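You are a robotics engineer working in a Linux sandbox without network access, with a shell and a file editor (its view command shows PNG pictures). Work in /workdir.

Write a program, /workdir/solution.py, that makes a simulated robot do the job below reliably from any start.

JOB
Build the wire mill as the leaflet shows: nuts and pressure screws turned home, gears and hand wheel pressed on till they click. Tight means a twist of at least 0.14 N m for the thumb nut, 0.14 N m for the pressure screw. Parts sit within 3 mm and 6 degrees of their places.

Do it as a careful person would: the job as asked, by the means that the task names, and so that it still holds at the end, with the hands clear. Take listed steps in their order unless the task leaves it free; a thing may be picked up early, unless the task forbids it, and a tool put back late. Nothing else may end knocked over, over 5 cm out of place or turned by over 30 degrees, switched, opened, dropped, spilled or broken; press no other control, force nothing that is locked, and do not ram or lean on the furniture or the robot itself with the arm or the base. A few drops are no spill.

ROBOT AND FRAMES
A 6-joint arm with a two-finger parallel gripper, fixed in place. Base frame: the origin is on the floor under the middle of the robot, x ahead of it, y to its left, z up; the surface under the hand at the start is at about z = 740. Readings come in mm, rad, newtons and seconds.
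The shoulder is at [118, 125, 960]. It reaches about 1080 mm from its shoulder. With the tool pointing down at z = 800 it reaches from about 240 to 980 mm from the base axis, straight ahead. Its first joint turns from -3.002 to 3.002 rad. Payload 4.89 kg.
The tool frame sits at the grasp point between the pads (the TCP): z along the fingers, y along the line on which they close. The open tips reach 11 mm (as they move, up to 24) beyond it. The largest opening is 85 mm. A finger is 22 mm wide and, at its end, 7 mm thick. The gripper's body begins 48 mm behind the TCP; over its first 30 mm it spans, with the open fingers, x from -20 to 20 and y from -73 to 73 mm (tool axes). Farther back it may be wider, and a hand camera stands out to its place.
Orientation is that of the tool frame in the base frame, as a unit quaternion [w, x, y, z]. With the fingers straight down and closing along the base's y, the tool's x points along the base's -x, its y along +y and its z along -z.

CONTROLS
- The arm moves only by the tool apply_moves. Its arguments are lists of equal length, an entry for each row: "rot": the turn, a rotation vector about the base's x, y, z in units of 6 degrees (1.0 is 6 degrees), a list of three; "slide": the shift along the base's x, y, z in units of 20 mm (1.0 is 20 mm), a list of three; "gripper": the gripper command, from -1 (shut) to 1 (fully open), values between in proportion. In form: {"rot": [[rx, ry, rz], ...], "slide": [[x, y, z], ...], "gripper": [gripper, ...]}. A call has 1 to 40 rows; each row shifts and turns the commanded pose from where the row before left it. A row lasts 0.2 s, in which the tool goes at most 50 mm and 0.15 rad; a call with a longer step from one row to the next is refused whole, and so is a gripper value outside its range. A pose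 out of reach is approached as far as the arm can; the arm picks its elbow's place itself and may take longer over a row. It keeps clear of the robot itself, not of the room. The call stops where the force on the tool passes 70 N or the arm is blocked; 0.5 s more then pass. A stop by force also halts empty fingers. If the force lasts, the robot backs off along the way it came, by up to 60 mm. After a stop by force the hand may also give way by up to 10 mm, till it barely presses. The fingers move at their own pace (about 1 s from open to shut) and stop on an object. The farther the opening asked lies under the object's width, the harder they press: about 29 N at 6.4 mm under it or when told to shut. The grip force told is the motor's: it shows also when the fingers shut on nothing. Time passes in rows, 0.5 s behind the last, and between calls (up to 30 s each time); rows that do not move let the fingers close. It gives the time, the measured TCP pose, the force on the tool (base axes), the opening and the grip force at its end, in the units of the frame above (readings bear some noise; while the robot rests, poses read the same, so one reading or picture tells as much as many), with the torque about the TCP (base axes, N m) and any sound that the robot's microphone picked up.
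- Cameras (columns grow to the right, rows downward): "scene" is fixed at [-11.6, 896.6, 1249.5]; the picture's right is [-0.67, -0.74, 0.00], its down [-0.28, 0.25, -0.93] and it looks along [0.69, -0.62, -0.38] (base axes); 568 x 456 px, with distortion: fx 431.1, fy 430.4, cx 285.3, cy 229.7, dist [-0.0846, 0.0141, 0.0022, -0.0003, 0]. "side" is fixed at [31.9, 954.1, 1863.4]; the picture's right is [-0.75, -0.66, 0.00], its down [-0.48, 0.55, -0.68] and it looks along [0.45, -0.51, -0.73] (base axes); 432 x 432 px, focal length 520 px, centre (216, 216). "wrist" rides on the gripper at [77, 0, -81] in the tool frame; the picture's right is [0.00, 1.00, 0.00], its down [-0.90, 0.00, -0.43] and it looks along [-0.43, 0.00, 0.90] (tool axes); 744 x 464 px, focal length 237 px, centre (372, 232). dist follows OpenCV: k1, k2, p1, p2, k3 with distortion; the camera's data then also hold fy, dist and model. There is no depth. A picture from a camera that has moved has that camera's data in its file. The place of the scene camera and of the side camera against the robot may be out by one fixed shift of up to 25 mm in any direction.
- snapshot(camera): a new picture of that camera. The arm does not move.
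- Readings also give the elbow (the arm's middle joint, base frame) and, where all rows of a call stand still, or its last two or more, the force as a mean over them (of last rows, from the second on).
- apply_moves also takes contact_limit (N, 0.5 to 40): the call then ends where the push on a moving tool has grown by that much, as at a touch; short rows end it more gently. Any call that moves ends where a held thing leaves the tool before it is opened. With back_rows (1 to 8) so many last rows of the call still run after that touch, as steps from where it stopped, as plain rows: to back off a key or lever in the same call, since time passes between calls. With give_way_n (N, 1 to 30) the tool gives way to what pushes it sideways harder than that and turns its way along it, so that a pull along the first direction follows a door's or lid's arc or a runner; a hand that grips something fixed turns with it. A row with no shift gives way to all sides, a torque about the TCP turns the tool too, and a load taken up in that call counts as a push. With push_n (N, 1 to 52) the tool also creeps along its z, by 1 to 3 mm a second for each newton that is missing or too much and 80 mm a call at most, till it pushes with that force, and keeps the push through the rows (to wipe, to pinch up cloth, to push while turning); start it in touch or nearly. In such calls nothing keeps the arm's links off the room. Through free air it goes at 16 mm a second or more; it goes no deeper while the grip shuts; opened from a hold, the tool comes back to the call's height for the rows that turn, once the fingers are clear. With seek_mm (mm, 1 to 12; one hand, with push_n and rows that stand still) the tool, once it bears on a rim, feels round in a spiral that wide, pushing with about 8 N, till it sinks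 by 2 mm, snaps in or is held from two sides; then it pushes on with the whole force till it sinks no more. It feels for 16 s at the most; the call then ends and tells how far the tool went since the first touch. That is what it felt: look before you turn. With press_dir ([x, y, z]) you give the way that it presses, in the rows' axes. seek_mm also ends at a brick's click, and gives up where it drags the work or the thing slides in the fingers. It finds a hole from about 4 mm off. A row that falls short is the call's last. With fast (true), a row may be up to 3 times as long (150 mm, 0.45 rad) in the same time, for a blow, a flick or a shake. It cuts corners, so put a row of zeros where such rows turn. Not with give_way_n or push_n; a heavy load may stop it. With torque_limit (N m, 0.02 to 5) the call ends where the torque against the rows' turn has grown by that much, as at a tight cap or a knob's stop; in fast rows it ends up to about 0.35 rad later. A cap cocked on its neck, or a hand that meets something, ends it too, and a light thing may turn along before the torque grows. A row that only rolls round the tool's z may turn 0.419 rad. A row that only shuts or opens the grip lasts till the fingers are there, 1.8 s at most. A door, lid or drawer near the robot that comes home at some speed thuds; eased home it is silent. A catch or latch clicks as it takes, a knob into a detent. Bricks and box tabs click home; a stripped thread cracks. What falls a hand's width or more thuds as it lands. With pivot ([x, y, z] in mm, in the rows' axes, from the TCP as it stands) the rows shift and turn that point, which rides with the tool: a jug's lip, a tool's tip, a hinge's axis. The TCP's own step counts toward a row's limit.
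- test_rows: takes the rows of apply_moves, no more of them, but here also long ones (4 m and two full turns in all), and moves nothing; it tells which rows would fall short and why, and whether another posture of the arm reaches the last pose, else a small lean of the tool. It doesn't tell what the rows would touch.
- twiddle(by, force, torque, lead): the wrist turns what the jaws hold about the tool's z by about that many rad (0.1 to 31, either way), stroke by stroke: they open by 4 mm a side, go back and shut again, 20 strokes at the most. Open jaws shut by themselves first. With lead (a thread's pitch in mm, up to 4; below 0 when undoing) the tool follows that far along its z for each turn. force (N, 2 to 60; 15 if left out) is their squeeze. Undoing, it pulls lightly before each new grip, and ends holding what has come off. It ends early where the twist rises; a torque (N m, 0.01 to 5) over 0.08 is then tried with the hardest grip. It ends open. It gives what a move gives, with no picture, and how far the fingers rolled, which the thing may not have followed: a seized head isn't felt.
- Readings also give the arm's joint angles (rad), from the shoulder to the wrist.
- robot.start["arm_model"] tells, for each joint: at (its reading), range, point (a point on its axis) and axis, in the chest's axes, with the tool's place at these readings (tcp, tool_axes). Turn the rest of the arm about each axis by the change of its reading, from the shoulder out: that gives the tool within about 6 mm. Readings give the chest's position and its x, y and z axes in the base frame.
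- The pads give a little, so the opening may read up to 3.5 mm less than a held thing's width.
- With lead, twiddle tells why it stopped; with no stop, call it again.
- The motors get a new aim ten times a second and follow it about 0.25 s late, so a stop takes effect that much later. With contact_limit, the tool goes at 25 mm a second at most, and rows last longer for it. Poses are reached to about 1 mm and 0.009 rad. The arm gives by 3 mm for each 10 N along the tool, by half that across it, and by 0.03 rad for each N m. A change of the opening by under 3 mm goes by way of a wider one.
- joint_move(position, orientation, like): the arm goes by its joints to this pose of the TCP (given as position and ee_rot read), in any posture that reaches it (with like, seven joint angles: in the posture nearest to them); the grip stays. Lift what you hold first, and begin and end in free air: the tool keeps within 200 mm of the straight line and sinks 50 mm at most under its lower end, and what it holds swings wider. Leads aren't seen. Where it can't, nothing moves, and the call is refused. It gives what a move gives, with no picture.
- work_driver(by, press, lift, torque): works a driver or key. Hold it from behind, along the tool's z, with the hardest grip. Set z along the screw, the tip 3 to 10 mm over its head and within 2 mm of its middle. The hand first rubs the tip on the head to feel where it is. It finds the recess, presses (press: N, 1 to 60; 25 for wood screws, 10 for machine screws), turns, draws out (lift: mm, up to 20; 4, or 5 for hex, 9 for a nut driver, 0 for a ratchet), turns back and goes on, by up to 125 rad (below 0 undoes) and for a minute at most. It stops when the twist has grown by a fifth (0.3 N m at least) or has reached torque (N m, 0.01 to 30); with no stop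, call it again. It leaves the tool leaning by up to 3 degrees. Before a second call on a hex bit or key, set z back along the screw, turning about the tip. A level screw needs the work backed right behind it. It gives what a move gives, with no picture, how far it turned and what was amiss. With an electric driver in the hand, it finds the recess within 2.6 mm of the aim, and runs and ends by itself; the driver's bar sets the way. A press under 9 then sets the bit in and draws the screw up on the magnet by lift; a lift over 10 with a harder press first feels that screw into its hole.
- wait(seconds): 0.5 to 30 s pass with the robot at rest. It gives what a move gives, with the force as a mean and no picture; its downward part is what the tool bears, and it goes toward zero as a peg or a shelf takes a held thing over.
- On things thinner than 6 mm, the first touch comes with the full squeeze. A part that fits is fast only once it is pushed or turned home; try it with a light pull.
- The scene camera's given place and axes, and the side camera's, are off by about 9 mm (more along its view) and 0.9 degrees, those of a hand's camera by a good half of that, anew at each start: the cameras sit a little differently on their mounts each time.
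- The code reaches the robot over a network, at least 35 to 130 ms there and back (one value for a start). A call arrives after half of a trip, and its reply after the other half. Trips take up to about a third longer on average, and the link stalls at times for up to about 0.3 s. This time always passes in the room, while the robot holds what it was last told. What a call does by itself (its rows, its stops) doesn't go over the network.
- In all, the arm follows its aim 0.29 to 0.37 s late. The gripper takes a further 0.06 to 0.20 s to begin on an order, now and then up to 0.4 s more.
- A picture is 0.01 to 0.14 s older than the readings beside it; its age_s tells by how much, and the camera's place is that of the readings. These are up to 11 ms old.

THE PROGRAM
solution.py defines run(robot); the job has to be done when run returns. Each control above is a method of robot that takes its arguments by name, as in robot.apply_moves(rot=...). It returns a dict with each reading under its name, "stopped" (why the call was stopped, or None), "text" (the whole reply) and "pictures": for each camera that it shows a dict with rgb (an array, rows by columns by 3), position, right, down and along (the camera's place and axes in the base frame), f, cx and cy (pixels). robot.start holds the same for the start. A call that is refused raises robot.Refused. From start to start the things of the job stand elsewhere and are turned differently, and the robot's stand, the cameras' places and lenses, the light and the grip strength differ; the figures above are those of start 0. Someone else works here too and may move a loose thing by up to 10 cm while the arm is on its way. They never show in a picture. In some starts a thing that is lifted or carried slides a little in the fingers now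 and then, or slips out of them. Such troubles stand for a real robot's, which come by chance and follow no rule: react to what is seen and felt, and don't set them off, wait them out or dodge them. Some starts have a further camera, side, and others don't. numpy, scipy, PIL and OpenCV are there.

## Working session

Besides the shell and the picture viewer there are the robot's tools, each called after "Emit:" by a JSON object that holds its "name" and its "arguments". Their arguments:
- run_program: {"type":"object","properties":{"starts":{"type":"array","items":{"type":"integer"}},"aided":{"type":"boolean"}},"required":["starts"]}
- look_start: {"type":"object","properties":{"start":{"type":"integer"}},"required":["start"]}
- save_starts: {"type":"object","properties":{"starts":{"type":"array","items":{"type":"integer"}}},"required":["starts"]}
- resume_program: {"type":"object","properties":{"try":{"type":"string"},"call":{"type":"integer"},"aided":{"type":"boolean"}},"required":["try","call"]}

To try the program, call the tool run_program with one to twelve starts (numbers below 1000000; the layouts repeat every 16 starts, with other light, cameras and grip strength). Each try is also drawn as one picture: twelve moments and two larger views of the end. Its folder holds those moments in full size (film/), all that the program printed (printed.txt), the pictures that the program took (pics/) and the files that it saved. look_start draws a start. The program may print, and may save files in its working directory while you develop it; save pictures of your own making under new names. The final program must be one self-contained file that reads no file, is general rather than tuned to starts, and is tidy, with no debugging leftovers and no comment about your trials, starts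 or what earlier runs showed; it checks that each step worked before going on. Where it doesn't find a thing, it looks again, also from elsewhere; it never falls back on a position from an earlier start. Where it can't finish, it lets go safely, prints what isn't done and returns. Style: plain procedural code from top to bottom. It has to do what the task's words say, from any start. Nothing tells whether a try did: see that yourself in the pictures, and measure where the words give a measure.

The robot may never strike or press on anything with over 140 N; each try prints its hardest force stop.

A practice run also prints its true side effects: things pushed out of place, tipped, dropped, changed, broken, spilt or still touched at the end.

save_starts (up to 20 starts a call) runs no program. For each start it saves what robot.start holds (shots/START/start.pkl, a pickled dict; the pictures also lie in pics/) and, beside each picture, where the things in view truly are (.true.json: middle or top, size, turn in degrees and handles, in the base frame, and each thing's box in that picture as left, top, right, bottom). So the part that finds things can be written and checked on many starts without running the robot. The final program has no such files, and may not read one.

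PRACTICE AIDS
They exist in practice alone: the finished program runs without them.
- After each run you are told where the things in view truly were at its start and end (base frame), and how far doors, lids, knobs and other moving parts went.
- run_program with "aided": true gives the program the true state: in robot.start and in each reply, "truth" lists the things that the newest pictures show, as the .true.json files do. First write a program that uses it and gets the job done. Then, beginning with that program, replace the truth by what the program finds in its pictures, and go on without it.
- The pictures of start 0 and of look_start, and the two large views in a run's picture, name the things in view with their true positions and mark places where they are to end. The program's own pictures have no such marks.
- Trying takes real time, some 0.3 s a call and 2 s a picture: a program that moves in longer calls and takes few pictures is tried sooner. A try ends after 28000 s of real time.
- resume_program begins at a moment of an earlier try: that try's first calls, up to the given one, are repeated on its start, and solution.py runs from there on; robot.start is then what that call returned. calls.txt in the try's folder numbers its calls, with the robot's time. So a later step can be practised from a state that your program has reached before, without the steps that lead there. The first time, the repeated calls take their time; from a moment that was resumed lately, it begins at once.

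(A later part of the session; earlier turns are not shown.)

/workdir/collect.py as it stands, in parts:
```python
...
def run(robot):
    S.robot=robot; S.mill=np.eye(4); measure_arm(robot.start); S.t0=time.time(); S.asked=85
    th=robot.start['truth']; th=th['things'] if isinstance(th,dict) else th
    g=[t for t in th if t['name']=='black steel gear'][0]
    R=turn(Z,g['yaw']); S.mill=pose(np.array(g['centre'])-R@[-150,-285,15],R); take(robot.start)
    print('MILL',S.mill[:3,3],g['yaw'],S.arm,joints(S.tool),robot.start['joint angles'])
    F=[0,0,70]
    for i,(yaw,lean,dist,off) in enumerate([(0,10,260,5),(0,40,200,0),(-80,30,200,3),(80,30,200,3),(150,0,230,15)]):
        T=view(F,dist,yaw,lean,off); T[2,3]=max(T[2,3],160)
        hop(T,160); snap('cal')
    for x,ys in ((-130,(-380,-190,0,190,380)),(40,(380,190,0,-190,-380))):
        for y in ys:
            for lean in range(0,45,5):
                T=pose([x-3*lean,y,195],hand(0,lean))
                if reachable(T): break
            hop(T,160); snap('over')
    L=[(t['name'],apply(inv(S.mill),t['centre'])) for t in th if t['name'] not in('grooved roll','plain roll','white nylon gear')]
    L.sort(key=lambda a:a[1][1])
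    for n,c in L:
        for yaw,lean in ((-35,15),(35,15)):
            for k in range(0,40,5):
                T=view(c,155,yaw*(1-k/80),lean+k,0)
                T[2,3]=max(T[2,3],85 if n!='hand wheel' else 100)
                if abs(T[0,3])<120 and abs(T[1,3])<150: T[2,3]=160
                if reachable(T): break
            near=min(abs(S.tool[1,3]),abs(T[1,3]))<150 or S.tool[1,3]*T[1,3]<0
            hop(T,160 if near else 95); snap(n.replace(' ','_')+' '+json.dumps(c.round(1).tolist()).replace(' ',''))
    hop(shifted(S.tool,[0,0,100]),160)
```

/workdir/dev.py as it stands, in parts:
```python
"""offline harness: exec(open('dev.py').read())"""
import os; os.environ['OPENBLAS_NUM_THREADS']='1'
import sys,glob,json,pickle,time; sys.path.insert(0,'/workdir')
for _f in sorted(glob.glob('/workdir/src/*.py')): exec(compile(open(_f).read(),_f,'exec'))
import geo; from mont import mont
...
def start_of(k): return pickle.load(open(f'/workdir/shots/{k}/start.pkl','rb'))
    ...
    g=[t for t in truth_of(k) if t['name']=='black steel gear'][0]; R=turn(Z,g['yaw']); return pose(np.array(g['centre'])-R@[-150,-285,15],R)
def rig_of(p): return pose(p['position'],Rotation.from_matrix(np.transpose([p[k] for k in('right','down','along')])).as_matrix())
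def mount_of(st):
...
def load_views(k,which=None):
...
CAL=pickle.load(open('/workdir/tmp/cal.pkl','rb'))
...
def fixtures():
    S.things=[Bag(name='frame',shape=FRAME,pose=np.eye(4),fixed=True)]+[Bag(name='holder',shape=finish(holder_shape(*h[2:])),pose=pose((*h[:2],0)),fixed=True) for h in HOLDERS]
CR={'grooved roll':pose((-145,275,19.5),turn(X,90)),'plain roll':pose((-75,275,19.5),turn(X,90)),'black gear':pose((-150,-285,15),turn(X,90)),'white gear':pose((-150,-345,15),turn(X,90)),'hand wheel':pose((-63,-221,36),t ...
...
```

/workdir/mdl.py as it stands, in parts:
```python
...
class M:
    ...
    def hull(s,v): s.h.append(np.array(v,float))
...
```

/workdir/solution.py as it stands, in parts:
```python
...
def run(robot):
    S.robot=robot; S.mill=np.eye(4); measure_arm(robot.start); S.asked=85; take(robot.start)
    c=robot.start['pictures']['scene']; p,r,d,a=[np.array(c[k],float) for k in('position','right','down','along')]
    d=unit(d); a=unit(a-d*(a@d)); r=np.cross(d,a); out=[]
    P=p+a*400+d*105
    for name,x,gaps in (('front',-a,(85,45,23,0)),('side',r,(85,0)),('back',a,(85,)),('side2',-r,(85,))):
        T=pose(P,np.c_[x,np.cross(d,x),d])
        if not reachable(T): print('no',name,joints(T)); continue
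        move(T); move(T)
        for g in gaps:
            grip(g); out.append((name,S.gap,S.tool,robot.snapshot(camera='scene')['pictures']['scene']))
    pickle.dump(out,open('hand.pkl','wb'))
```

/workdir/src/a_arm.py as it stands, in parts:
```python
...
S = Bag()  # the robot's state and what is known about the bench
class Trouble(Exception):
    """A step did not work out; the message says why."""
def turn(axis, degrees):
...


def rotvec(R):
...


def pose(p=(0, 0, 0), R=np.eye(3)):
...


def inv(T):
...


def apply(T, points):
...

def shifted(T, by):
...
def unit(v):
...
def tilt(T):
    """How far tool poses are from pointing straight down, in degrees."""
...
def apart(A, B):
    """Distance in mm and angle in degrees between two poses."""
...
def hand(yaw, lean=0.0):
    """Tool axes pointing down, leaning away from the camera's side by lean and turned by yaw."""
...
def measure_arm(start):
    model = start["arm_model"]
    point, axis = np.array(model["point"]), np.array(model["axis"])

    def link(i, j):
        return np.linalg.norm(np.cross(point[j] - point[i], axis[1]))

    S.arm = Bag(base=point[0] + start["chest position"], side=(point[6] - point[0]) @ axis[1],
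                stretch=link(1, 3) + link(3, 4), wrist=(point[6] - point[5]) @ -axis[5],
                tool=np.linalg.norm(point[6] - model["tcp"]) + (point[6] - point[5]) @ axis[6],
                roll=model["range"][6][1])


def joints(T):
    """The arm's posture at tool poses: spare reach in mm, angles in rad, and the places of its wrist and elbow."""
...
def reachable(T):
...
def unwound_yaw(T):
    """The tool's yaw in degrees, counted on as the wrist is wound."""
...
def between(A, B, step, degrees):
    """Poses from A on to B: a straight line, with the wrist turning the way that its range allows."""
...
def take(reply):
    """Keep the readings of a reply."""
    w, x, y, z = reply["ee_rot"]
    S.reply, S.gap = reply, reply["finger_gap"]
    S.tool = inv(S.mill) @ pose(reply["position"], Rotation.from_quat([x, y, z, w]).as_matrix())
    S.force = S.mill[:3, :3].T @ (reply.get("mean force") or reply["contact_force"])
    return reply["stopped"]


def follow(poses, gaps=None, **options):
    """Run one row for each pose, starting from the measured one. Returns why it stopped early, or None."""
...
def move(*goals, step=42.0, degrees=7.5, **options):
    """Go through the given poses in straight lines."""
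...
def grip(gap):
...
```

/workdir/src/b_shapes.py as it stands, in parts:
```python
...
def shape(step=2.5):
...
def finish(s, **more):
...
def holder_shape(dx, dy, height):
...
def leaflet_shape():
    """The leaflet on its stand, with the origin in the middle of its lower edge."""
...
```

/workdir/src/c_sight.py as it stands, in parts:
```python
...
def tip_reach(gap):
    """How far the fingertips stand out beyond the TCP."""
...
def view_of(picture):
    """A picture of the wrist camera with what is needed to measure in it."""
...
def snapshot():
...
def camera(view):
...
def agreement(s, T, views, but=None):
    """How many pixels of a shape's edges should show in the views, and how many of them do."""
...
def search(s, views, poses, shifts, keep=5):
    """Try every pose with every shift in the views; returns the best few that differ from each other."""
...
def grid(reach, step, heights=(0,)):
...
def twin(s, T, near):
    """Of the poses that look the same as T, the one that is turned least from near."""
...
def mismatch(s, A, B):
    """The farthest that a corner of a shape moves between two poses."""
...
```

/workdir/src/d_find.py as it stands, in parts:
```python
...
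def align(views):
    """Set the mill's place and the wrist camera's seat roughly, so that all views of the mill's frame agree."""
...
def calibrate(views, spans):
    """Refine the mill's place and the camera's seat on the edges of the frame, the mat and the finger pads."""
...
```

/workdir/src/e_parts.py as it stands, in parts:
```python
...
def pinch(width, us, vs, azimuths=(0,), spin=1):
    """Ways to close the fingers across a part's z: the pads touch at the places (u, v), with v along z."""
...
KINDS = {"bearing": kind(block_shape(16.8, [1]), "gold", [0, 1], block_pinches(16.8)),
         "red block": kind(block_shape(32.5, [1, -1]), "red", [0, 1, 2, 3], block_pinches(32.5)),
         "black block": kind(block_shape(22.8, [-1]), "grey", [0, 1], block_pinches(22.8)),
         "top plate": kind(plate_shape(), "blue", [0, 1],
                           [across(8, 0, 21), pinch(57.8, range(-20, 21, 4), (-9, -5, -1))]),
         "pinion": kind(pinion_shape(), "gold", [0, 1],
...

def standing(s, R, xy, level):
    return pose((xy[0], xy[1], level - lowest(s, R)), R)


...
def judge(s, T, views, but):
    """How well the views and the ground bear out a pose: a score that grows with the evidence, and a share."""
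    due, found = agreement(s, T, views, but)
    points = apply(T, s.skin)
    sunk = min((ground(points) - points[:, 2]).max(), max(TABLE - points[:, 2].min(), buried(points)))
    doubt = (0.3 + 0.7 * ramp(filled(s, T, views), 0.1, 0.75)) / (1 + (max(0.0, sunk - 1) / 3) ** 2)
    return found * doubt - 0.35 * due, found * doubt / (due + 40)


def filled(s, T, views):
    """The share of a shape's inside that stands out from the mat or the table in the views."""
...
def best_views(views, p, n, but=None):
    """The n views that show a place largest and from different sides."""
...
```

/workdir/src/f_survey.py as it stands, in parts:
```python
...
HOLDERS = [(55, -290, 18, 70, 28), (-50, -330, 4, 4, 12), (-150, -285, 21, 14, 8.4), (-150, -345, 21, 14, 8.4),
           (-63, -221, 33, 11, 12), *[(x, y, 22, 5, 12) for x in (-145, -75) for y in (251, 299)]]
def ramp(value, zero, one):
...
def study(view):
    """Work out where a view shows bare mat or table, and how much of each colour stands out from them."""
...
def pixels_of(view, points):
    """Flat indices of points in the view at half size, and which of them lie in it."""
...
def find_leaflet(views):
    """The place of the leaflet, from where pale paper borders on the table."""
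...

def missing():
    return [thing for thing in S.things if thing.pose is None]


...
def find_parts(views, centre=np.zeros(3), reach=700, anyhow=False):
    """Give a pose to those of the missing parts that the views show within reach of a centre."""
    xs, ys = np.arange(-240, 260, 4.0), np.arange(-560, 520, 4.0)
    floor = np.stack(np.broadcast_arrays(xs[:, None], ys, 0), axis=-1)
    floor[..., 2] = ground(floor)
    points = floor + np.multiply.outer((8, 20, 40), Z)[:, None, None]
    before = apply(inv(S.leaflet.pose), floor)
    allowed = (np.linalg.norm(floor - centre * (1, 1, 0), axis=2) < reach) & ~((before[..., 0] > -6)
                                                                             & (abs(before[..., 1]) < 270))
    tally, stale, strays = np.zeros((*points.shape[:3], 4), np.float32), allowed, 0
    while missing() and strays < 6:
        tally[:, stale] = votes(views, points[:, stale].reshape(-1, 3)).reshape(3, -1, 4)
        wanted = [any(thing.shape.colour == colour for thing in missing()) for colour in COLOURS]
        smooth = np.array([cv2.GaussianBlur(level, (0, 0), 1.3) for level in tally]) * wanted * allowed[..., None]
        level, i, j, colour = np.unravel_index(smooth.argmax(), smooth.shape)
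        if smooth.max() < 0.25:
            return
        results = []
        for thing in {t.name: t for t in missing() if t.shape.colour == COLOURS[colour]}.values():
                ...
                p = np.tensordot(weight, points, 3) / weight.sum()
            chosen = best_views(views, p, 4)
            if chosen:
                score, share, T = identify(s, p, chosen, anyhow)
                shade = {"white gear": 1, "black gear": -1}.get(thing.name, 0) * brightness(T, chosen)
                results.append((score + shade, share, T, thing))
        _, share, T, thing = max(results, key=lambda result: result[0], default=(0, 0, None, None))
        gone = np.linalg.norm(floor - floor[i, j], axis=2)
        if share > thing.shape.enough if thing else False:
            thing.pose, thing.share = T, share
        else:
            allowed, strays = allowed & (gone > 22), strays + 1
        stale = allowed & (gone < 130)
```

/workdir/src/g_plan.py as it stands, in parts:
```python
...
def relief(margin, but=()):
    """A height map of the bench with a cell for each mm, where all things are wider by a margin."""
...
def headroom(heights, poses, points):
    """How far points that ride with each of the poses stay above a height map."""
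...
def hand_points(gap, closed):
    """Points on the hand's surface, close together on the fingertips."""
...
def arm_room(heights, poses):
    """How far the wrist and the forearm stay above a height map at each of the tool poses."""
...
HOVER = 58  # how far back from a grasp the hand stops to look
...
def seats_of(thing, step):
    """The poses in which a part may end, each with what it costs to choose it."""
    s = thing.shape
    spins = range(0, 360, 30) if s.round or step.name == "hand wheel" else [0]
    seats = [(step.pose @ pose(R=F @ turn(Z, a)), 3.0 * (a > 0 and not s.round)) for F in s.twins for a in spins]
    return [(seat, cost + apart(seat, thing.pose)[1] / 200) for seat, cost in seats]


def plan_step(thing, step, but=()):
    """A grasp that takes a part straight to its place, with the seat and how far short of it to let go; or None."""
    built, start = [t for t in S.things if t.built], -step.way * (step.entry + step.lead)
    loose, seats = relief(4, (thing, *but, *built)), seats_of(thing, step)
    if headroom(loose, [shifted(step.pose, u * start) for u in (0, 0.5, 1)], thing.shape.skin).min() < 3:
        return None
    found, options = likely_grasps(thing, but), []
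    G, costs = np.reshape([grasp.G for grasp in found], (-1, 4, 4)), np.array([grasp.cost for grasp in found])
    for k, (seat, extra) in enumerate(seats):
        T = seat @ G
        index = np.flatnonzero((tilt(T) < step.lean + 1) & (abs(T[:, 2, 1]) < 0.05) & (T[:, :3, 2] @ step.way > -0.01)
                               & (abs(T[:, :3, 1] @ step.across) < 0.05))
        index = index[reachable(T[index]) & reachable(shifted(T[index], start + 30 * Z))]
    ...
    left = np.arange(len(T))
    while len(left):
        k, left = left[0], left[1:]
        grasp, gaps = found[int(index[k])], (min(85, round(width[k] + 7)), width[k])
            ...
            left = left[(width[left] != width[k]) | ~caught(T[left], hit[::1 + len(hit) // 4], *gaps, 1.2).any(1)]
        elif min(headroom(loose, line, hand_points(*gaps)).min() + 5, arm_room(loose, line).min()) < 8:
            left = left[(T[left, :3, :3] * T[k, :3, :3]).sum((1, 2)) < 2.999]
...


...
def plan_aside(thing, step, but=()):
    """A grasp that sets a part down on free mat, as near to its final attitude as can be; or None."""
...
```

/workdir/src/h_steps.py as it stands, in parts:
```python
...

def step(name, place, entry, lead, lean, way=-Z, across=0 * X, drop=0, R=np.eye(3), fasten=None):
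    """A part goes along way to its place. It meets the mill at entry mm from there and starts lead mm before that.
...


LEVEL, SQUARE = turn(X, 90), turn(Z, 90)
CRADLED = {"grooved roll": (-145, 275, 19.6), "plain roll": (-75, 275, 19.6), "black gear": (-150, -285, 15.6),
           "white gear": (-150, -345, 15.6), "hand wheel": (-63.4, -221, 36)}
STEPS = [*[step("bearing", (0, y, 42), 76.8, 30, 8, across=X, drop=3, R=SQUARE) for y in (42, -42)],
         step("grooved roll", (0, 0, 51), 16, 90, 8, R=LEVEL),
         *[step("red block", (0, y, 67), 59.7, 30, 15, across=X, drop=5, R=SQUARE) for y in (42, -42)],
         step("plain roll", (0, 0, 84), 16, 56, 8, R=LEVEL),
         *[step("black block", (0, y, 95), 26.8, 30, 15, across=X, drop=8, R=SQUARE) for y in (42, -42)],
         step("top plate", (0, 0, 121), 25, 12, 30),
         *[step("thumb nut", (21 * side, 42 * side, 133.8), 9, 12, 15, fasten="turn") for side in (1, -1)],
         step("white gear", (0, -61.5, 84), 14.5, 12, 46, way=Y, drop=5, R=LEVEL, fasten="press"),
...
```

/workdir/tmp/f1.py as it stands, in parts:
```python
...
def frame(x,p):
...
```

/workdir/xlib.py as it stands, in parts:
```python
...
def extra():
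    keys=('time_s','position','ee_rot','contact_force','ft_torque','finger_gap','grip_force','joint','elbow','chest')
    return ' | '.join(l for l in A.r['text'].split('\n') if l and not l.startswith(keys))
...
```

```bash
cd /workdir && python - <<'E'
p='src/e_parts.py'; t=open(p).read()
t=t.replace('''    return found * doubt - 0.35 * due, found * doubt / (due + 40)
''','''    doubt *= ramp(clash(s, T, but), 0.5, 0.15)
    return found * doubt - 0.35 * due, found * doubt / (due + 40)


def clash(s, T, but):
    """The share of a shape's inside that other parts take up."""
    inside = np.zeros(len(s.probes), bool)
    for thing in S.things:
        if thing is not but and not thing.fixed and thing.pose is not None and apart(thing.pose, T)[0] < 80:
            planes, points = thing.shape.bulk, apply(inv(thing.pose) @ T, s.probes)
            inside |= ((planes[..., :3] @ points.T + planes[..., 3:]).max(1) < 0).any(0)
    return inside.mean()
''')
t=t.replace('''def standing(s, R, xy, level):''','''def levelled(s, T):
    """The same pose of a round shape, spun so that its x is level."""
    if not s.round or abs(T[2, 2]) > 0.999:
        return T
    x = unit(np.cross(Z, T[:3, 2]))
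    return pose(T[:3, 3], np.c_[x, np.cross(T[:3, 2], x), T[:3, 2]])


def standing(s, R, xy, level):''')
open(p,'w').write(t)
p='src/f_survey.py'; t=open(p).read()
t=t.replace('''        if share > thing.shape.enough if thing else False:
            thing.pose, thing.share = T, share
''','''        note('find', thing and thing.name, share, smooth.max(), T)
        if thing and share > thing.shape.enough:
            thing.pose = levelled(thing.shape, T)
''')
t=t.replace("strays < 6","strays < 8")
t=t.replace('''def missing():
    return [thing for thing in S.things if thing.pose is None]
''','''def add_thing(name, s, T, fixed=False):
    S.things.append(Bag(name=name, shape=s, pose=T, fixed=fixed, built=s is FRAME))
    return S.things[-1]


def missing():
    return [thing for thing in S.things if thing.pose is None]


def loose():
    return [thing for thing in S.things if thing.pose is not None and not thing.fixed and not thing.built]
''')
open(p,'w').write(t)
p='src/g_plan.py'; t=open(p).read()
t=t.replace("loose, seats = relief(4","around, seats = relief(4").replace("headroom(loose,","headroom(around,").replace("arm_room(loose,","arm_room(around,")
open(p,'w').write(t)
E
cat > src/i_look.py <<'E'


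# ---------------------------------------------------------------- getting about and looking

EYE = np.array([77.0, 0, -81])  # the wrist camera's place on the tool


def check_grip(stopped):
    if S.held and (S.gap < S.grasp.pinch.width - 6 or "left" in (stopped or "")):
        raise Trouble(f"the {S.held.name} slipped out of the fingers")


def go(*goals, **options):
    """Move through free air."""
    stopped = move(*goals, **options)
    check_grip(stopped)
    if stopped or apart(S.tool, goals[-1])[0] > 12:
        raise Trouble(f"the arm did not get through: {stopped or 'out of reach'}")


def aim(T):
    """Correct what is left of the way to a pose."""
    for _ in range(3):
        off, degrees = apart(S.tool, T)
        if off > 0.7 or degrees > 0.8:
            go(T)


def safe_heights(poses):
    """How high the TCP has to be for hand, arm and load to pass over everything at each of the poses."""
    heights, points = np.maximum(relief(13), 42), hand_points(85, 0 if S.held else 40)
    if S.held:
        points = np.vstack([points, apply(S.hold, S.held.shape.skin)])
    return poses[:, 2, 3] + 12 - np.minimum(headroom(heights, poses, points), arm_room(heights, poses))


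def travel(goal, gap=None):
    """Go to a pose, no higher than it takes to pass over everything."""
    S.asked = gap or S.asked
    path = np.array([S.tool] + between(S.tool, goal, 13, 2.5))
    steps = abs(np.subtract.outer(range(len(path)), range(len(path))))
    z = np.maximum(path[:, 2, 3], (safe_heights(path) - 9 * np.maximum(0, steps - 2)).max(1))
    path[:, 2, 3] = np.minimum(np.maximum.accumulate(z), np.maximum.accumulate(z[::-1])[::-1])
    rise, sink = int(path[0, 2, 3] > S.tool[2, 3] + 2), int(path[-1, 2, 3] > goal[2, 3] + 2)
    go(*[path[0]] * 2 * rise, *path[3:-1:3], *[path[-1]] * 2 * sink, goal, step=48, degrees=8)


def look(target, distance, yaw, lean, off=0.0):
    """A view of a target from the given side, or from as near to that as the arm gets."""
    for more in range(0, 50, 5):
        R = hand(yaw * (1 - more / 60), lean + more)
        T = pose(target - distance * R @ turn(Y, -off) @ Z - R @ EYE, R)
        T[2, 3] = max(T[2, 3], safe_heights(T[None])[0])
        if reachable(T):
            break
    travel(T, 85)
    return snapshot()


def bluest(view):
    """Where on the bench a view shows something blue and as tall as the mill's frame."""
    r, _, b = np.log(cv2.resize(view.rgb, None, fx=0.5, fy=0.5, interpolation=cv2.INTER_AREA) + 8.0).transpose(2, 0, 1)
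    blue, spots = ramp(b - r, 0.2, 0.5), grid(800, 10) + (750, 50, 0)
    index, inside = pixels_of(view, spots[:, None] + grid(40, 20, [5]).tolist().__add__(grid(20, 20, (40, 70, 100)).tolist()))
    return spots[(blue.take(index) * inside).sum(1).argmax()]


def find_mill():
    """Find the mill's frame, roughly at first, and take the measure of it and of the camera. Returns the views."""
    guess = bluest(view_of(S.robot.start["pictures"]["scene"]))
    for x, y in [guess[:2], *product((650, 800), (0, 300, -300, 600))]:
        options = [pose((x - back, y, 300), hand(0, 10)) for back in range(70, 400, 30)]
        go(shifted(S.tool, (300 - S.tool[2, 3]) * Z), next((T for T in options if reachable(T)), options[0]))
        view = snapshot()
        p = bluest(view)
        guesses = search(FRAME, [view], [pose(p, turn(Z, a)) for a in range(-90, 90, 4)], grid(36, 3), 3)
        fitted = [fit(FRAME, T, [view], (6, 4, 3, 2), (10, 10, 6, 1e-3, 1e-3, 6)) for T in guesses]
        share, T = max(((found / (due + 100), T) for T in fitted for due, found in [agreement(FRAME, T, [view])]),
                       key=lambda result: result[0])
        note('mill', guess, p, share, T)
        if share > 0.25:
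            break
    else:
        raise Trouble("the mill's frame is not to be seen")
    S.mill = S.mill @ twin(FRAME, T, np.eye(4))
    take(S.reply)
    add_thing("frame", FRAME, np.eye(4), True)
    S.leaflet = add_thing("leaflet", finish(leaflet_shape()), pose((125, 0, TABLE)), True)
    views = [look(70 * Z, *side) for side in ((260, 0, 10, 5), (200, 0, 40), (200, -80, 30, 3), (200, 80, 30, 3),
                                              (230, 150, 0, 15))]
    S.leaflet.pose, S.things = None, S.things[:1]
    align(views)
    calibrate(views, (4, 3, 2, 1.5))
    take(S.reply)
    return views


def sweep():
    """Views of the whole bench from above."""
    views = []
    for x, y in [(-130, y) for y in (-380, -190, 0, 190, 380)] + [(40, y) for y in (380, 190, 0, -190, -380)]:
        options = [pose((x - 3 * lean, y, 195), hand(0, lean)) for lean in range(0, 45, 5)]
        T = next((T for T in options if reachable(T)), None)
        if T is not None:
            T[2, 3] = max(T[2, 3], safe_heights(T[None])[0])
            travel(T, 85)
            views.append(snapshot())
    return views


def survey(views):
    """Find the leaflet and all the parts."""
    views += sweep()
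    calibrate(views, (3, 2, 1.5, 1.5))
    take(S.reply)
    for x, y, *size in HOLDERS:
        add_thing("holder", finish(holder_shape(*size)), pose((x, y, 0)), True)
    for view in views[5:]:
        study(view)
    S.leaflet.pose = find_leaflet(views[5:])
    S.things.append(S.leaflet)
    for s in STEPS:
        add_thing(s.name, KINDS[s.name], pose(CRADLED[s.name], LEVEL) if s.name in CRADLED else None)
    update(views)


def is_there(thing, views):
    """Whether the views bear out a part's pose, or None if they show too little of it."""
    s, chosen = thing.shape, best_views(views, thing.pose[:3, 3], 3, thing)
    if agreement(s, thing.pose, chosen, thing)[0] < 130:
        return None
    T = fit(s, thing.pose, chosen, (2, 1.5), (1, 1, 0.5, 1, 1, 2), but=thing)
    note('there', thing.name, len(chosen), judge(s, T, chosen, thing)[1], filled(s, T, chosen), mismatch(s, T, thing.pose), agreement(s, thing.pose, chosen, thing)[0])
    return bool(judge(s, T, chosen, thing)[1] > 0.75 * s.enough and mismatch(s, T, thing.pose) < 3)


def update(views, centre=np.zeros(3), reach=700):
    """Forget the parts that are no longer where they were, and find the missing ones."""
    for view in views:
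        study(view)
    for thing in loose():
        if apart(thing.pose, pose(centre))[0] < reach - 60 and is_there(thing, views) is False:
            thing.pose = None
    find_parts(views, centre, reach)


def look_around(p):
    """Look at a place from three sides and take stock of the parts round it."""
    p = np.array([p[0], p[1], 10])
    yaws = (-65, 0, 65) if unwound_yaw(S.tool) < 0 else (65, 0, -65)
    views = [look(p, 215, yaw, 15) for yaw in yaws]
    update(views, p, 230)
    return views


def hunt(name):
    """The loose parts of a name. If none is known, look for them, ever more widely."""
    def known():
        return [thing for thing in loose() if thing.name == name]

    if not known():
        update(sweep())
    for p in product((-120, 70), (-300, -100, 100, 300)):
        if not known():
            find_parts(look_around(p), np.array([*p, 0]), 200, anyhow=True)
    if not known():
        raise Trouble(f"no {name} is to be seen")
    return known()


def confirm(thing):
    """Look whether a part and its neighbours still lie where they did. If not, find them anew."""
    s, view = thing.shape, snapshot()
    study(view)
    T = fit(s, thing.pose, [view], (4, 3, 2, 1.5), (1.5, 1.5, 1e-3, 1e-3, 1e-3, 4), but=thing)
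    note('confirm', thing.name, judge(s, T, [view], thing)[1], filled(s, T, [view]), mismatch(s, T, thing.pose), T)
    if judge(s, T, [view], thing)[1] > s.enough and mismatch(s, T, thing.pose) < 3:
        thing.pose = T
        gone = [t for t in loose() if t is not thing and apart(t.pose, T)[0] < 170 and is_there(t, [view]) is False]
        if not gone or S.doubted is thing:
            return True
        S.doubted = thing
        look_around((gone[0].pose[:3, 3] + T[:3, 3]) / 2)
    else:
        p, thing.pose = thing.pose[:3, 3], None
        look_around(p)
    return False


def look_in_hand():
    """Measure how the held part sits between the fingers."""
    s, view, T = S.held.shape, snapshot(), S.tool @ S.hold
    closing = S.tool[:3, 1]
    along = T[:3, 2] if abs(T[:3, 2] @ closing) < 0.7 else T[:3, 1]
    axes = np.c_[np.cross(closing, along), closing, along]
    spin, pads = S.grasp.pinch.spin, S.tool @ pose(15 * Z)
    still = fit(s, T, [view], (3, 2, 1.5), (0.6, 0.1, 0.6, 0.3, 1.5, spin / 2), axes)
    turned = [pads @ pose(R=turn(Y, a)) @ inv(pads) @ T @ pose(R=turn(Z, b)) for a in range(-24, 25, 4)
              for b in ([0] if s.round or spin < 2 else range(-18, 19, 6))]
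    shifts = grid(11, 1)[:, [0, 2, 1]] @ S.tool[:3, :3].T
    slid = [fit(s, U, [view], (4, 3, 2, 1.5), (3, 0.1, 3, 0.3, 6, spin), axes) for U in search(s, [view], turned, shifts, 3)]
    shares = [found / (due + 40) for U in (still, *slid) for due, found in [agreement(s, U, [view])]]
    best = (still, *slid)[np.argmax(np.add(shares, [0.04] + [0] * len(slid)))]
    note('inhand', S.held.name, np.array(shares), [np.r_[(inv(S.tool) @ U)[:3, 3] - S.hold[:3, 3], np.degrees(rotvec(U[:3, :3] @ T[:3, :3].T) @ S.tool[:3, :3])] for U in (still, *slid)], best)
    S.hold = inv(S.tool) @ best
E
python - <<'E'
p='/workdir/src/i_look.py'; t=open(p).read()
t=t.replace("spots[:, None] + grid(40, 20, [5]).tolist().__add__(grid(20, 20, (40, 70, 100)).tolist()))","spots[:, None] + np.vstack([grid(40, 20, [5]), grid(20, 20, (40, 70, 100))]))")
open(p,'w').write(t)
E
cat > src/j_work.py <<'E'


# ---------------------------------------------------------------- handling the parts

def touch(T, limit, step=5):
    """Move towards a pose until the push grows by a limit. Returns whether it did."""
    stopped = move(T, step=step, contact_limit=limit)
    check_grip(stopped)
    return bool(stopped)


def take_up(thing, grasp):
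    """Pick a part up. Returns False if things no longer lie as planned."""
    travel(thing.pose @ grasp.G @ pose(-HOVER * Z), grasp.opening)
    if not confirm(thing):
        return False
    T, width = thing.pose @ grasp.G, grasp.pinch.width
    go(T @ pose(-14 * Z), step=16)
    if touch(T, 5, 3.5):
        if apart(S.tool, T)[0] > 3.5:
            go(T @ pose(-HOVER * Z), step=16)
            p, thing.pose = thing.pose[:3, 3], None
            look_around(p)
            return False
        go(S.tool @ pose(-Z))
    else:
        aim(T)
    closing = S.tool
    grip(0)
    planned, seen = inv(grasp.G), inv(closing) @ thing.pose
    S.hold = shifted(planned, (seen - planned)[:3, 3] * (1, 0, 1))
    S.held, S.grasp, S.source, thing.pose = thing, grasp, thing.pose, None
    note('gripped', thing.name, width, S.gap, seen[:3, 3] - planned[:3, 3])
    if not width - 4 < S.gap < width + 4:
        let_go(S.tool @ S.hold, 40)
        raise Trouble(f"the fingers missed the {thing.name}")
    go(shifted(S.tool, 24 * Z), step=8)
    return True


def let_go(T, back, opening=None):
    """Open the fingers, take the part to be at T and draw back along them."""
    S.held.pose, S.held = T, None
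    grip(opening or S.grasp.opening)
    go(S.tool @ pose(-back * Z), step=14)


def put_down(seat, drop):
    travel(shifted(seat @ inv(S.hold), (drop + 20) * Z))
    look_in_hand()
    T = seat @ inv(S.hold)
    go(shifted(T, (drop + 7) * Z), step=12)
    touch(shifted(T, (drop or -3) * Z), 3, 1.5)
    let_go(seat, 30)


def way_left(step):
    return (step.pose[:3, 3] - (S.tool @ S.hold)[:3, 3]) @ step.way


def insert(step, plan):
    """Bring the held part to its place, feeling for the way in where it bears on a rim."""
    def short_by(mm):
        return shifted(plan.seat @ inv(S.hold), -step.way * mm)

    travel(short_by(step.entry + step.lead))
    for _ in range(3):
        look_in_hand()
        go(short_by(step.entry + step.lead))
        if step.lead > 20:
            touch(short_by(step.entry + 3), 6)
        else:
            go(short_by(step.entry + 3), step=6)
        aim(short_by(step.entry + 3))
        for _ in range(4):
            touch(short_by(max(plan.drop, min(step.entry - 6, way_left(step) - 6))), 4, 2)
            note('entered', way_left(step), S.force)
            if way_left(step) < step.entry - 3.5:
                touch(shifted(S.tool, step.way * (way_left(step) - plan.drop)), 8)
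            note('deep', way_left(step), plan.drop, S.force)
            if way_left(step) < plan.drop + 2:
                return
            check_grip(follow([S.tool] * 3, push_n=8, seek_mm=3, press_dir=(S.mill[:3, :3] @ step.way).tolist()))
            note('sought', way_left(step), S.force)
            if way_left(step) < plan.drop + 2:
                return
            if way_left(step) > step.entry - 3.5:
                break
        go(shifted(S.tool, -step.way * (step.entry + step.lead - way_left(step))), step=8)
    raise Trouble(f"the {step.name} does not go into its place")


def rolled(T, degrees, step=23):
    """Rows that roll the tool round its own z."""
    n = int(np.ceil(abs(degrees) / step))
    return [T @ pose(R=turn(Z, degrees * (i + 1) / n)) for i in range(n)]


def turn_home(thing, step):
    """Run a nut or a screw down its thread with a light grip, then tighten it."""
    nut, width = step.name == "thumb nut", thing.shape.pinches[0].width
    place = np.r_[step.pose[:2, 3], (123.5 if nut else 138.5) + tip_reach(width)]
    free = unwound_yaw(S.tool) + np.degrees(joints(S.tool).roll)
    middle, half = (free, 140) if nut else (90 if free > 0 else -90, 60)
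    half = min(half, 165 - abs(middle - free))
    start = pose(place, hand(middle + half))
    S.asked = width + 9
    go(pose(np.r_[place[:2], S.tool[2, 3]], S.tool[:3, :3]), pose(np.r_[place[:2], max(S.tool[2, 3], place[2] + 25)], start[:3, :3]))
    touch(start, 6)
    for stroke in range(16 if nut else 50):
        aim(start)
        rows = rolled(S.tool, 2 * half)
        stopped = follow([S.tool] + rows, [width - 2.5] * (len(rows) + 1), torque_limit=0.12)
        note('stroke', stroke, S.gap, S.reply["grip_force"], S.force, S.reply["ft_torque"], unwound_yaw(S.tool), stopped)
        rows = rolled(S.tool, unwound_yaw(S.tool) - middle - half)
        follow([S.tool] + rows, [width + 9] * (len(rows) + 1))
        if stopped:
            aim(start)
            take(S.robot.twiddle(by=1.5, torque=0.25))
            S.asked = width + 9
            note('twiddle', unwound_yaw(S.tool) - middle, S.reply["text"][-330:])
            if "twist" in (S.reply["stopped"] or ""):
                go(shifted(S.tool, 45 * Z), step=14)
                return
            follow(rolled(S.tool, unwound_yaw(S.tool) - middle - half))
    go(shifted(S.tool, 45 * Z), step=14)
    raise Trouble(f"the {step.name} does not get tight")


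def press_home(thing, step):
    """Push a gear or the wheel along its shaft with the edges of both fingertips till it clicks."""
    face, gap = (9.6 if step.name == "hand wheel" else 7), 14
    R = turn(X, 12) @ hand(90)
    home = pose(step.pose[:3, 3] - face * Y - R @ (-11, 0, tip_reach(gap)), R)
    start = shifted(home, -(S.short + 6) * Y)
    travel(shifted(start, (0, -8, 40)), gap)
    go(start, step=14)
    aim(start)
    touch(home, 6, 2)
    for _ in range(16):
        follow([shifted(S.tool, Y), shifted(S.tool, Y), shifted(S.tool, Y)])
        note('press', S.tool[1, 3] - home[1, 3], S.force, S.reply["text"][S.reply["text"].find("chest axes") + 70:][:200])
        if abs(S.force[1]) > 50:
            break
    go(start, step=6)
    go(shifted(start, (0, -8, 40)), step=14)


def is_seated(thing, step):
    s, view = thing.shape, snapshot()
    shifts = np.outer(np.arange(-step.entry, 8.0), step.way)
    guesses = [thing.pose, *search(s, [view], [thing.pose], shifts, 1)]
    fitted = [fit(s, T, [view], (3, 2, 1.5), (1, 1, 1, 1, 1, 2), but=thing) for T in guesses]
    note('seated', step.name, [(found / (due + 40), due, T[:3, 3] - step.pose[:3, 3]) for T in fitted for due, found in [agreement(s, T, [view], thing)]])
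    return True


def in_the_way(thing, step, planner):
    """The loose parts that have to go before a planner finds a grasp for a part."""
    def distance(other):
        return min(apart(other.pose, T)[0] for T in (thing.pose, step.pose))

    near = sorted((t for t in loose() if t is not thing and distance(t) < 200),
                  key=lambda other: distance(other) + 999 * (other.name in CRADLED), reverse=True)
    if not near or not planner(thing, step, near):
        return []
    for other in list(near):
        rest = [t for t in near if t is not other]
        if rest and planner(thing, step, rest):
            near = rest
    return near


def next_move(step):
    """The part to take up next for a step, the plan for it, and whether that brings it to its place."""
    things = hunt(step.name)
    plans = [(plan.cost, i, plan) for i, thing in enumerate(things) for plan in [plan_step(thing, step)] if plan]
    if plans:
        return things[min(plans)[1]], min(plans)[2], True
    first = things[0]
    others = in_the_way(first, step, plan_step) if step.name in CRADLED else []
    for planner in (None, plan_aside):
        for thing in in_the_way(first, step, planner) if planner else others + things:
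            plan = plan_aside(thing, next(s for s in STEPS if s.name == thing.name))
            if plan:
                return thing, plan, False
    raise Trouble(f"there is no way to grasp the {step.name}")


def recover():
    """After a mishap, put back what is still held, or look where it has gone."""
    p = S.tool[:3, 3]
    if S.held and S.gap > S.grasp.pinch.width - 4:
        put_down(S.source, 0)
    else:
        S.held = None
        grip(max(S.gap, 30))
        go(S.tool @ pose(-25 * Z), step=14)
        look_around(p)


def carry_out(step):
    """Do one step of the leaflet, over again where something goes amiss."""
    trouble, mishaps = None, 0
    for _ in range(16):
        try:
            if trouble:
                trouble = recover()
            thing, plan, direct = next_move(step)
            note('plan', thing.name, direct, plan.pinch.width, plan.opening, plan.cost, plan.drop, tilt(thing.pose @ plan.G), tilt(plan.seat @ plan.G), thing.pose)
            if not take_up(thing, plan):
                continue
            if not direct:
                put_down(plan.seat, plan.drop)
                continue
            insert(step, plan)
            S.short, thing.built = way_left(step), True
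            let_go(plan.seat, 10 if step.fasten == "turn" else 45, min(85, plan.pinch.width + 7))
            break
        except Trouble as error:
            trouble, mishaps = error, mishaps + 1
            note('TROUBLE', str(error))
            if mishaps > 5:
                raise
    else:
        raise Trouble(f"the {step.name} could not be brought to its place")
    if step.fasten:
        {"turn": turn_home, "press": press_home}[step.fasten](thing, step)
    if step.fasten == "turn":
        thing.pose = shifted(thing.pose, -(6 if step.name == "thumb nut" else 5.4) * Z)
    is_seated(thing, step)


def run(robot):
    S.robot, S.mill, S.mount = robot, pose(752 * Z), np.eye(4)
    S.things, S.held, S.doubted, S.asked = [], None, None, 85
    measure_arm(robot.start)
    take(robot.start)
    done = 0
    try:
        survey(find_mill())
        for step in STEPS:
            note('STEP', done, step.name)
            carry_out(step)
            done += 1
    except Trouble as error:
        print(f"Stopped: {error}. Not done: {', '.join(step.name for step in STEPS[done:])}.")
    move(shifted(S.tool, 60 * Z))
E
sed -i 's/^def step(name/def make_step(name/; s/\bstep("/make_step("/' src/h_steps.py
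cat > devlog.py <<'E'
"""dev only: logging wrapper appended to the built solution"""
import time as _t, pickle as _p, traceback as _tb, os as _os
_log=open('log.txt','w',buffering=1); _D=Bag(n=0,pic=0,t0=_t.time(),time=0,truth=None)
def _f(a):
    if isinstance(a,np.ndarray) and a.shape==(4,4): return f'<{_f(a[:3,3])} z{np.round(a[:3,2],2).tolist()} x{np.round(a[:3,0],2).tolist()}>'.replace(', ',',')
    if isinstance(a,np.ndarray): return str(np.round(a.astype(float),2 if abs(a).max()<1.01 else 1).tolist()).replace(', ',',') if a.size else '[]'
    if isinstance(a,(float,np.floating)): return f'{a:.2f}'
    if isinstance(a,(list,tuple)): return '['+' '.join(map(_f,a))+']'
    return str(a).replace('\n',' | ')
def note(*a):
    _log.write(f'{_D.time:6.1f} #{_D.n} p{_D.pic} '+' '.join(map(_f,a))+'\n')
    if a[0]=='STEP':
        _log.write(f'   cpu {_t.process_time():.0f} real {_t.time()-_D.t0:.0f}\n')
        _p.dump(dict(mill=S.mill,mount=S.mount,call=_D.n,things=[(t.name,t.pose,t.built) for t in S.things]),open(f'state{a[1]}.pkl','wb'))
    if a[0] in('confirm','inhand','seated') and _D.truth:
        T=a[-1] if a[0]!='seated' else STEPS[0].pose; s=KINDS[a[1]]; c=apply(T,(s.hull.min(0)+s.hull.max(0))/2)
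        th=[(apply(inv(S.mill),t['centre']),t) for t in _D.truth if t['name'].split()[-1]==a[1].split()[-1] and (a[1].split()[-1] not in('block','gear','roll') or t['name'].split()[0]==a[1].split()[0])]
        if a[0]=='seated': _log.write('      true '+' '.join(f"{_f(p)} tilt {t['tilt']}" for p,t in th if np.hypot(*p[:2])<110)+'\n')
        elif th: p,t=min(th,key=lambda e:np.linalg.norm(e[0]-c)); _log.write(f"      err {_f(c-p)} tilt {t['tilt']}\n")
class _Robot:
    def __init__(s,r): s.r=r; s.start=r.start; s.Refused=r.Refused; s.calls=open('replies.txt','w',buffering=1)
    def __getattr__(s,name):
        def call(**k):
            r=getattr(s.r,name)(**k); _D.n+=1; _D.time=r.get('time_s',_D.time)
            if 'truth' in r: _D.truth=r['truth']['things'] if isinstance(r['truth'],dict) else r['truth']
            if name=='snapshot':
                _D.pic+=1; _p.dump(dict(mill=S.mill,mount=S.mount,tool=S.tool,gap=S.gap,held=S.held and S.held.name,hold=getattr(S,'hold',None),truth=_D.truth,things=[(t.name,t.pose,t.built) for t in S.things]),open(f'st/p{_D.pic}.pkl','wb'))
            else:
                x=[l for l in r['text'].split('\n') if l.split(':')[0] not in('time_s','position','ee_rot','contact_force','ft_torque','finger_gap','grip_force','joint angles','elbow','chest position','chest axes')]
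                s.calls.write(f"#{_D.n} {_D.time:.1f} {name} {len(k.get('rot',[]))} { {a:(np.round(b,2).tolist()) for a,b in k.items() if a not in('rot','slide','gripper')} or ''} p{_f(apply(inv(S.mill),r['position']))} F{_f(S.mill[:3,:3].T@r['contact_force'])} T{_f(S.mill[:3,:3].T@r['ft_torque'])} gap {r['finger_gap']} {r['grip_force']} {' | '.join(x)[:330]}\n")
            return r
        return call
_run=run
def run(robot):
    _os.makedirs('st',exist_ok=True)
    try: _run(_Robot(robot))
    except Exception: _log.write(_tb.format_exc()); print(_tb.format_exc()[-300:])
    note('END',f'cpu {_t.process_time():.0f} real {_t.time()-_D.t0:.0f}')
E
cat > build.py <<'E'
"""python build.py [dev]: join src/*.py into solution.py"""
import glob,sys,re
t=''.join(open(f).read() for f in sorted(glob.glob('/workdir/src/*.py')))
if 'dev' in sys.argv: t="import os; os.environ['OPENBLAS_NUM_THREADS']='1'\n"+t+'\ncv2.setNumThreads(1)\n'+open('/workdir/devlog.py').read()+''.join(open(f).read() for f in sys.argv[2:])
else: t=re.sub(r'(?m)^ *note\(.*\n','',t)
open('/workdir/solution.py','w').write(t); compile(t,'s','exec'); print(len(t.split('\n')),'lines')
E
cat >> dev.py <<'E'
def note(*a): pass
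E
sed -i "s/fixed=True)\]+\[Bag(name='holder'/fixed=True,built=True)]+[Bag(built=False,name='holder'/" dev.py
python build.py dev
cat > tmp/t19.py <<'E'
exec(open('/workdir/dev.py').read())
for k in range(16):
    st=start_of(k); S.mill=pose(752*Z); S.mount=np.eye(4); S.things=[]; measure_arm(st); take(st); t=time.time()
    g=bluest(view_of(st['pictures']['scene'])); M=CAL[k][0]; out=f'{k} {st["position"]} {g[:2]-M[:2,3]} {time.time()-t:.1f}s'
    view=load_views(k,[0])[0]; p=bluest(view)
    guesses = search(FRAME, [view], [pose(p, turn(Z, a)) for a in range(-90, 90, 4)], grid(36, 3), 3)
    fitted = [fit(FRAME, T, [view], (6, 4, 3, 2), (10, 10, 6, 1e-3, 1e-3, 6)) for T in guesses]
    sh=[found/(due+100) for T in fitted for due,found in [agreement(FRAME,T,[view])]]; T=twin(FRAME,fitted[np.argmax(sh)],np.eye(4))
    S.mill=M; R=turn(X,12)@hand(90)
    print(out,p[:2]-M[:2,3],np.round(sh,2),np.round(apart(pose(752*Z)@T,M),1),'press roll',np.degrees(joints(pose((0,-85,70),R)).roll).round(),'free',np.round(np.degrees(joints(pose((0,0,160),hand(0))).roll)))
E
python tmp/t19.py
```

```text
1811 lines
0 [554.9, -80.1, 1082.1] [-60.7   29.69] 0.4s [-10.7  -20.31] [0.33 0.2  0.15] [8.7 0.1] press roll -83.0 free 16.0
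1 [537.9, 97.3, 1030.1] [-30.52  49.88] 0.4s [ -0.52 -10.12] [0.65 0.25 0.18] [11.5  0.1] press roll -79.0 free 21.0
2 [532.3, 176.2, 1035.4] [-30.62  10.11] 0.4s [-10.62  -9.89] [0.64 0.29 0.12] [7.6 0.6] press roll -82.0 free 19.0
3 [235.4, 525.7, 1066.3] [-30.85  39.79] 0.4s [-20.85  19.79] [0.3  0.25 0.14] [12.1  0.5] press roll -83.0 free 18.0
4 [552.4, 94.0, 1032.7] [-20.74  29.81] 0.4s [-20.74 -20.19] [0.65 0.26 0.16] [9.5 0.2] press roll -83.0 free 16.0
5 [412.2, 251.2, 1045.1] [-50.76  10.05] 0.3s [ -0.76 -19.95] [0.67 0.27 0.17] [4.6 0.1] press roll -72.0 free 28.0
6 [175.6, 407.5, 1071.5] [-41.06  10.16] 0.4s [-21.06 -19.84] [0.64 0.31 0.16] [7.4 0.1] press roll -82.0 free 19.0
7 [519.6, 162.2, 1046.1] [22.11 61.62] 0.4s [ 2.11 11.62] [0.67 0.2  0.17] [4.  0.6] press roll -78.0 free 21.0
8 [529.5, -70.0, 1020.0] [-10.7   29.71] 0.4s [-10.7  -20.29] [0.59 0.24 0.15] [8.3 0.1] press roll -83.0 free 18.0
9 [559.1, 41.6, 1037.0] [-31.07  -8.97] 0.4s [ -1.07 -18.97] [0.64 0.26 0.15] [8.7 0.3] press roll -119.0 free -19.0
10 [635.7, -110.6, 1063.2] [-560.64 -770.06] 0.4s [-10.64  19.94] [0.63 0.17 0.25] [4.8 0.1] press roll -83.0 free 18.0
11 [316.4, 498.7, 1068.2] [-21.03  -0.06] 0.4s [-1.03 19.94] [0.59 0.27 0.13] [9.9 0.2] press roll -83.0 free 16.0
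12 [333.0, -326.6, 1095.4] [32.36 41.64] 0.3s [12.36 21.64] [0.69 0.28 0.17] [9.5 0.1] press roll -78.0 free 21.0
13 [470.9, 418.5, 1084.1] [-40.97  39.96] 0.3s [-10.97 -10.04] [0.55 0.23 0.14] [6.6 0.3] press roll -72.0 free 28.0
14 [431.8, 448.8, 1088.5] [-50.81  49.65] 0.4s [-10.81 -10.35] [0.63 0.26 0.11] [3.7 0.4] press roll -82.0 free 19.0
15 [332.5, 300.0, 1084.9] [-30.58  -0.22] 0.3s [-10.58 -30.22] [0.62 0.18 0.15] [8.7 0. ] press roll -75.0 free 25.0
```

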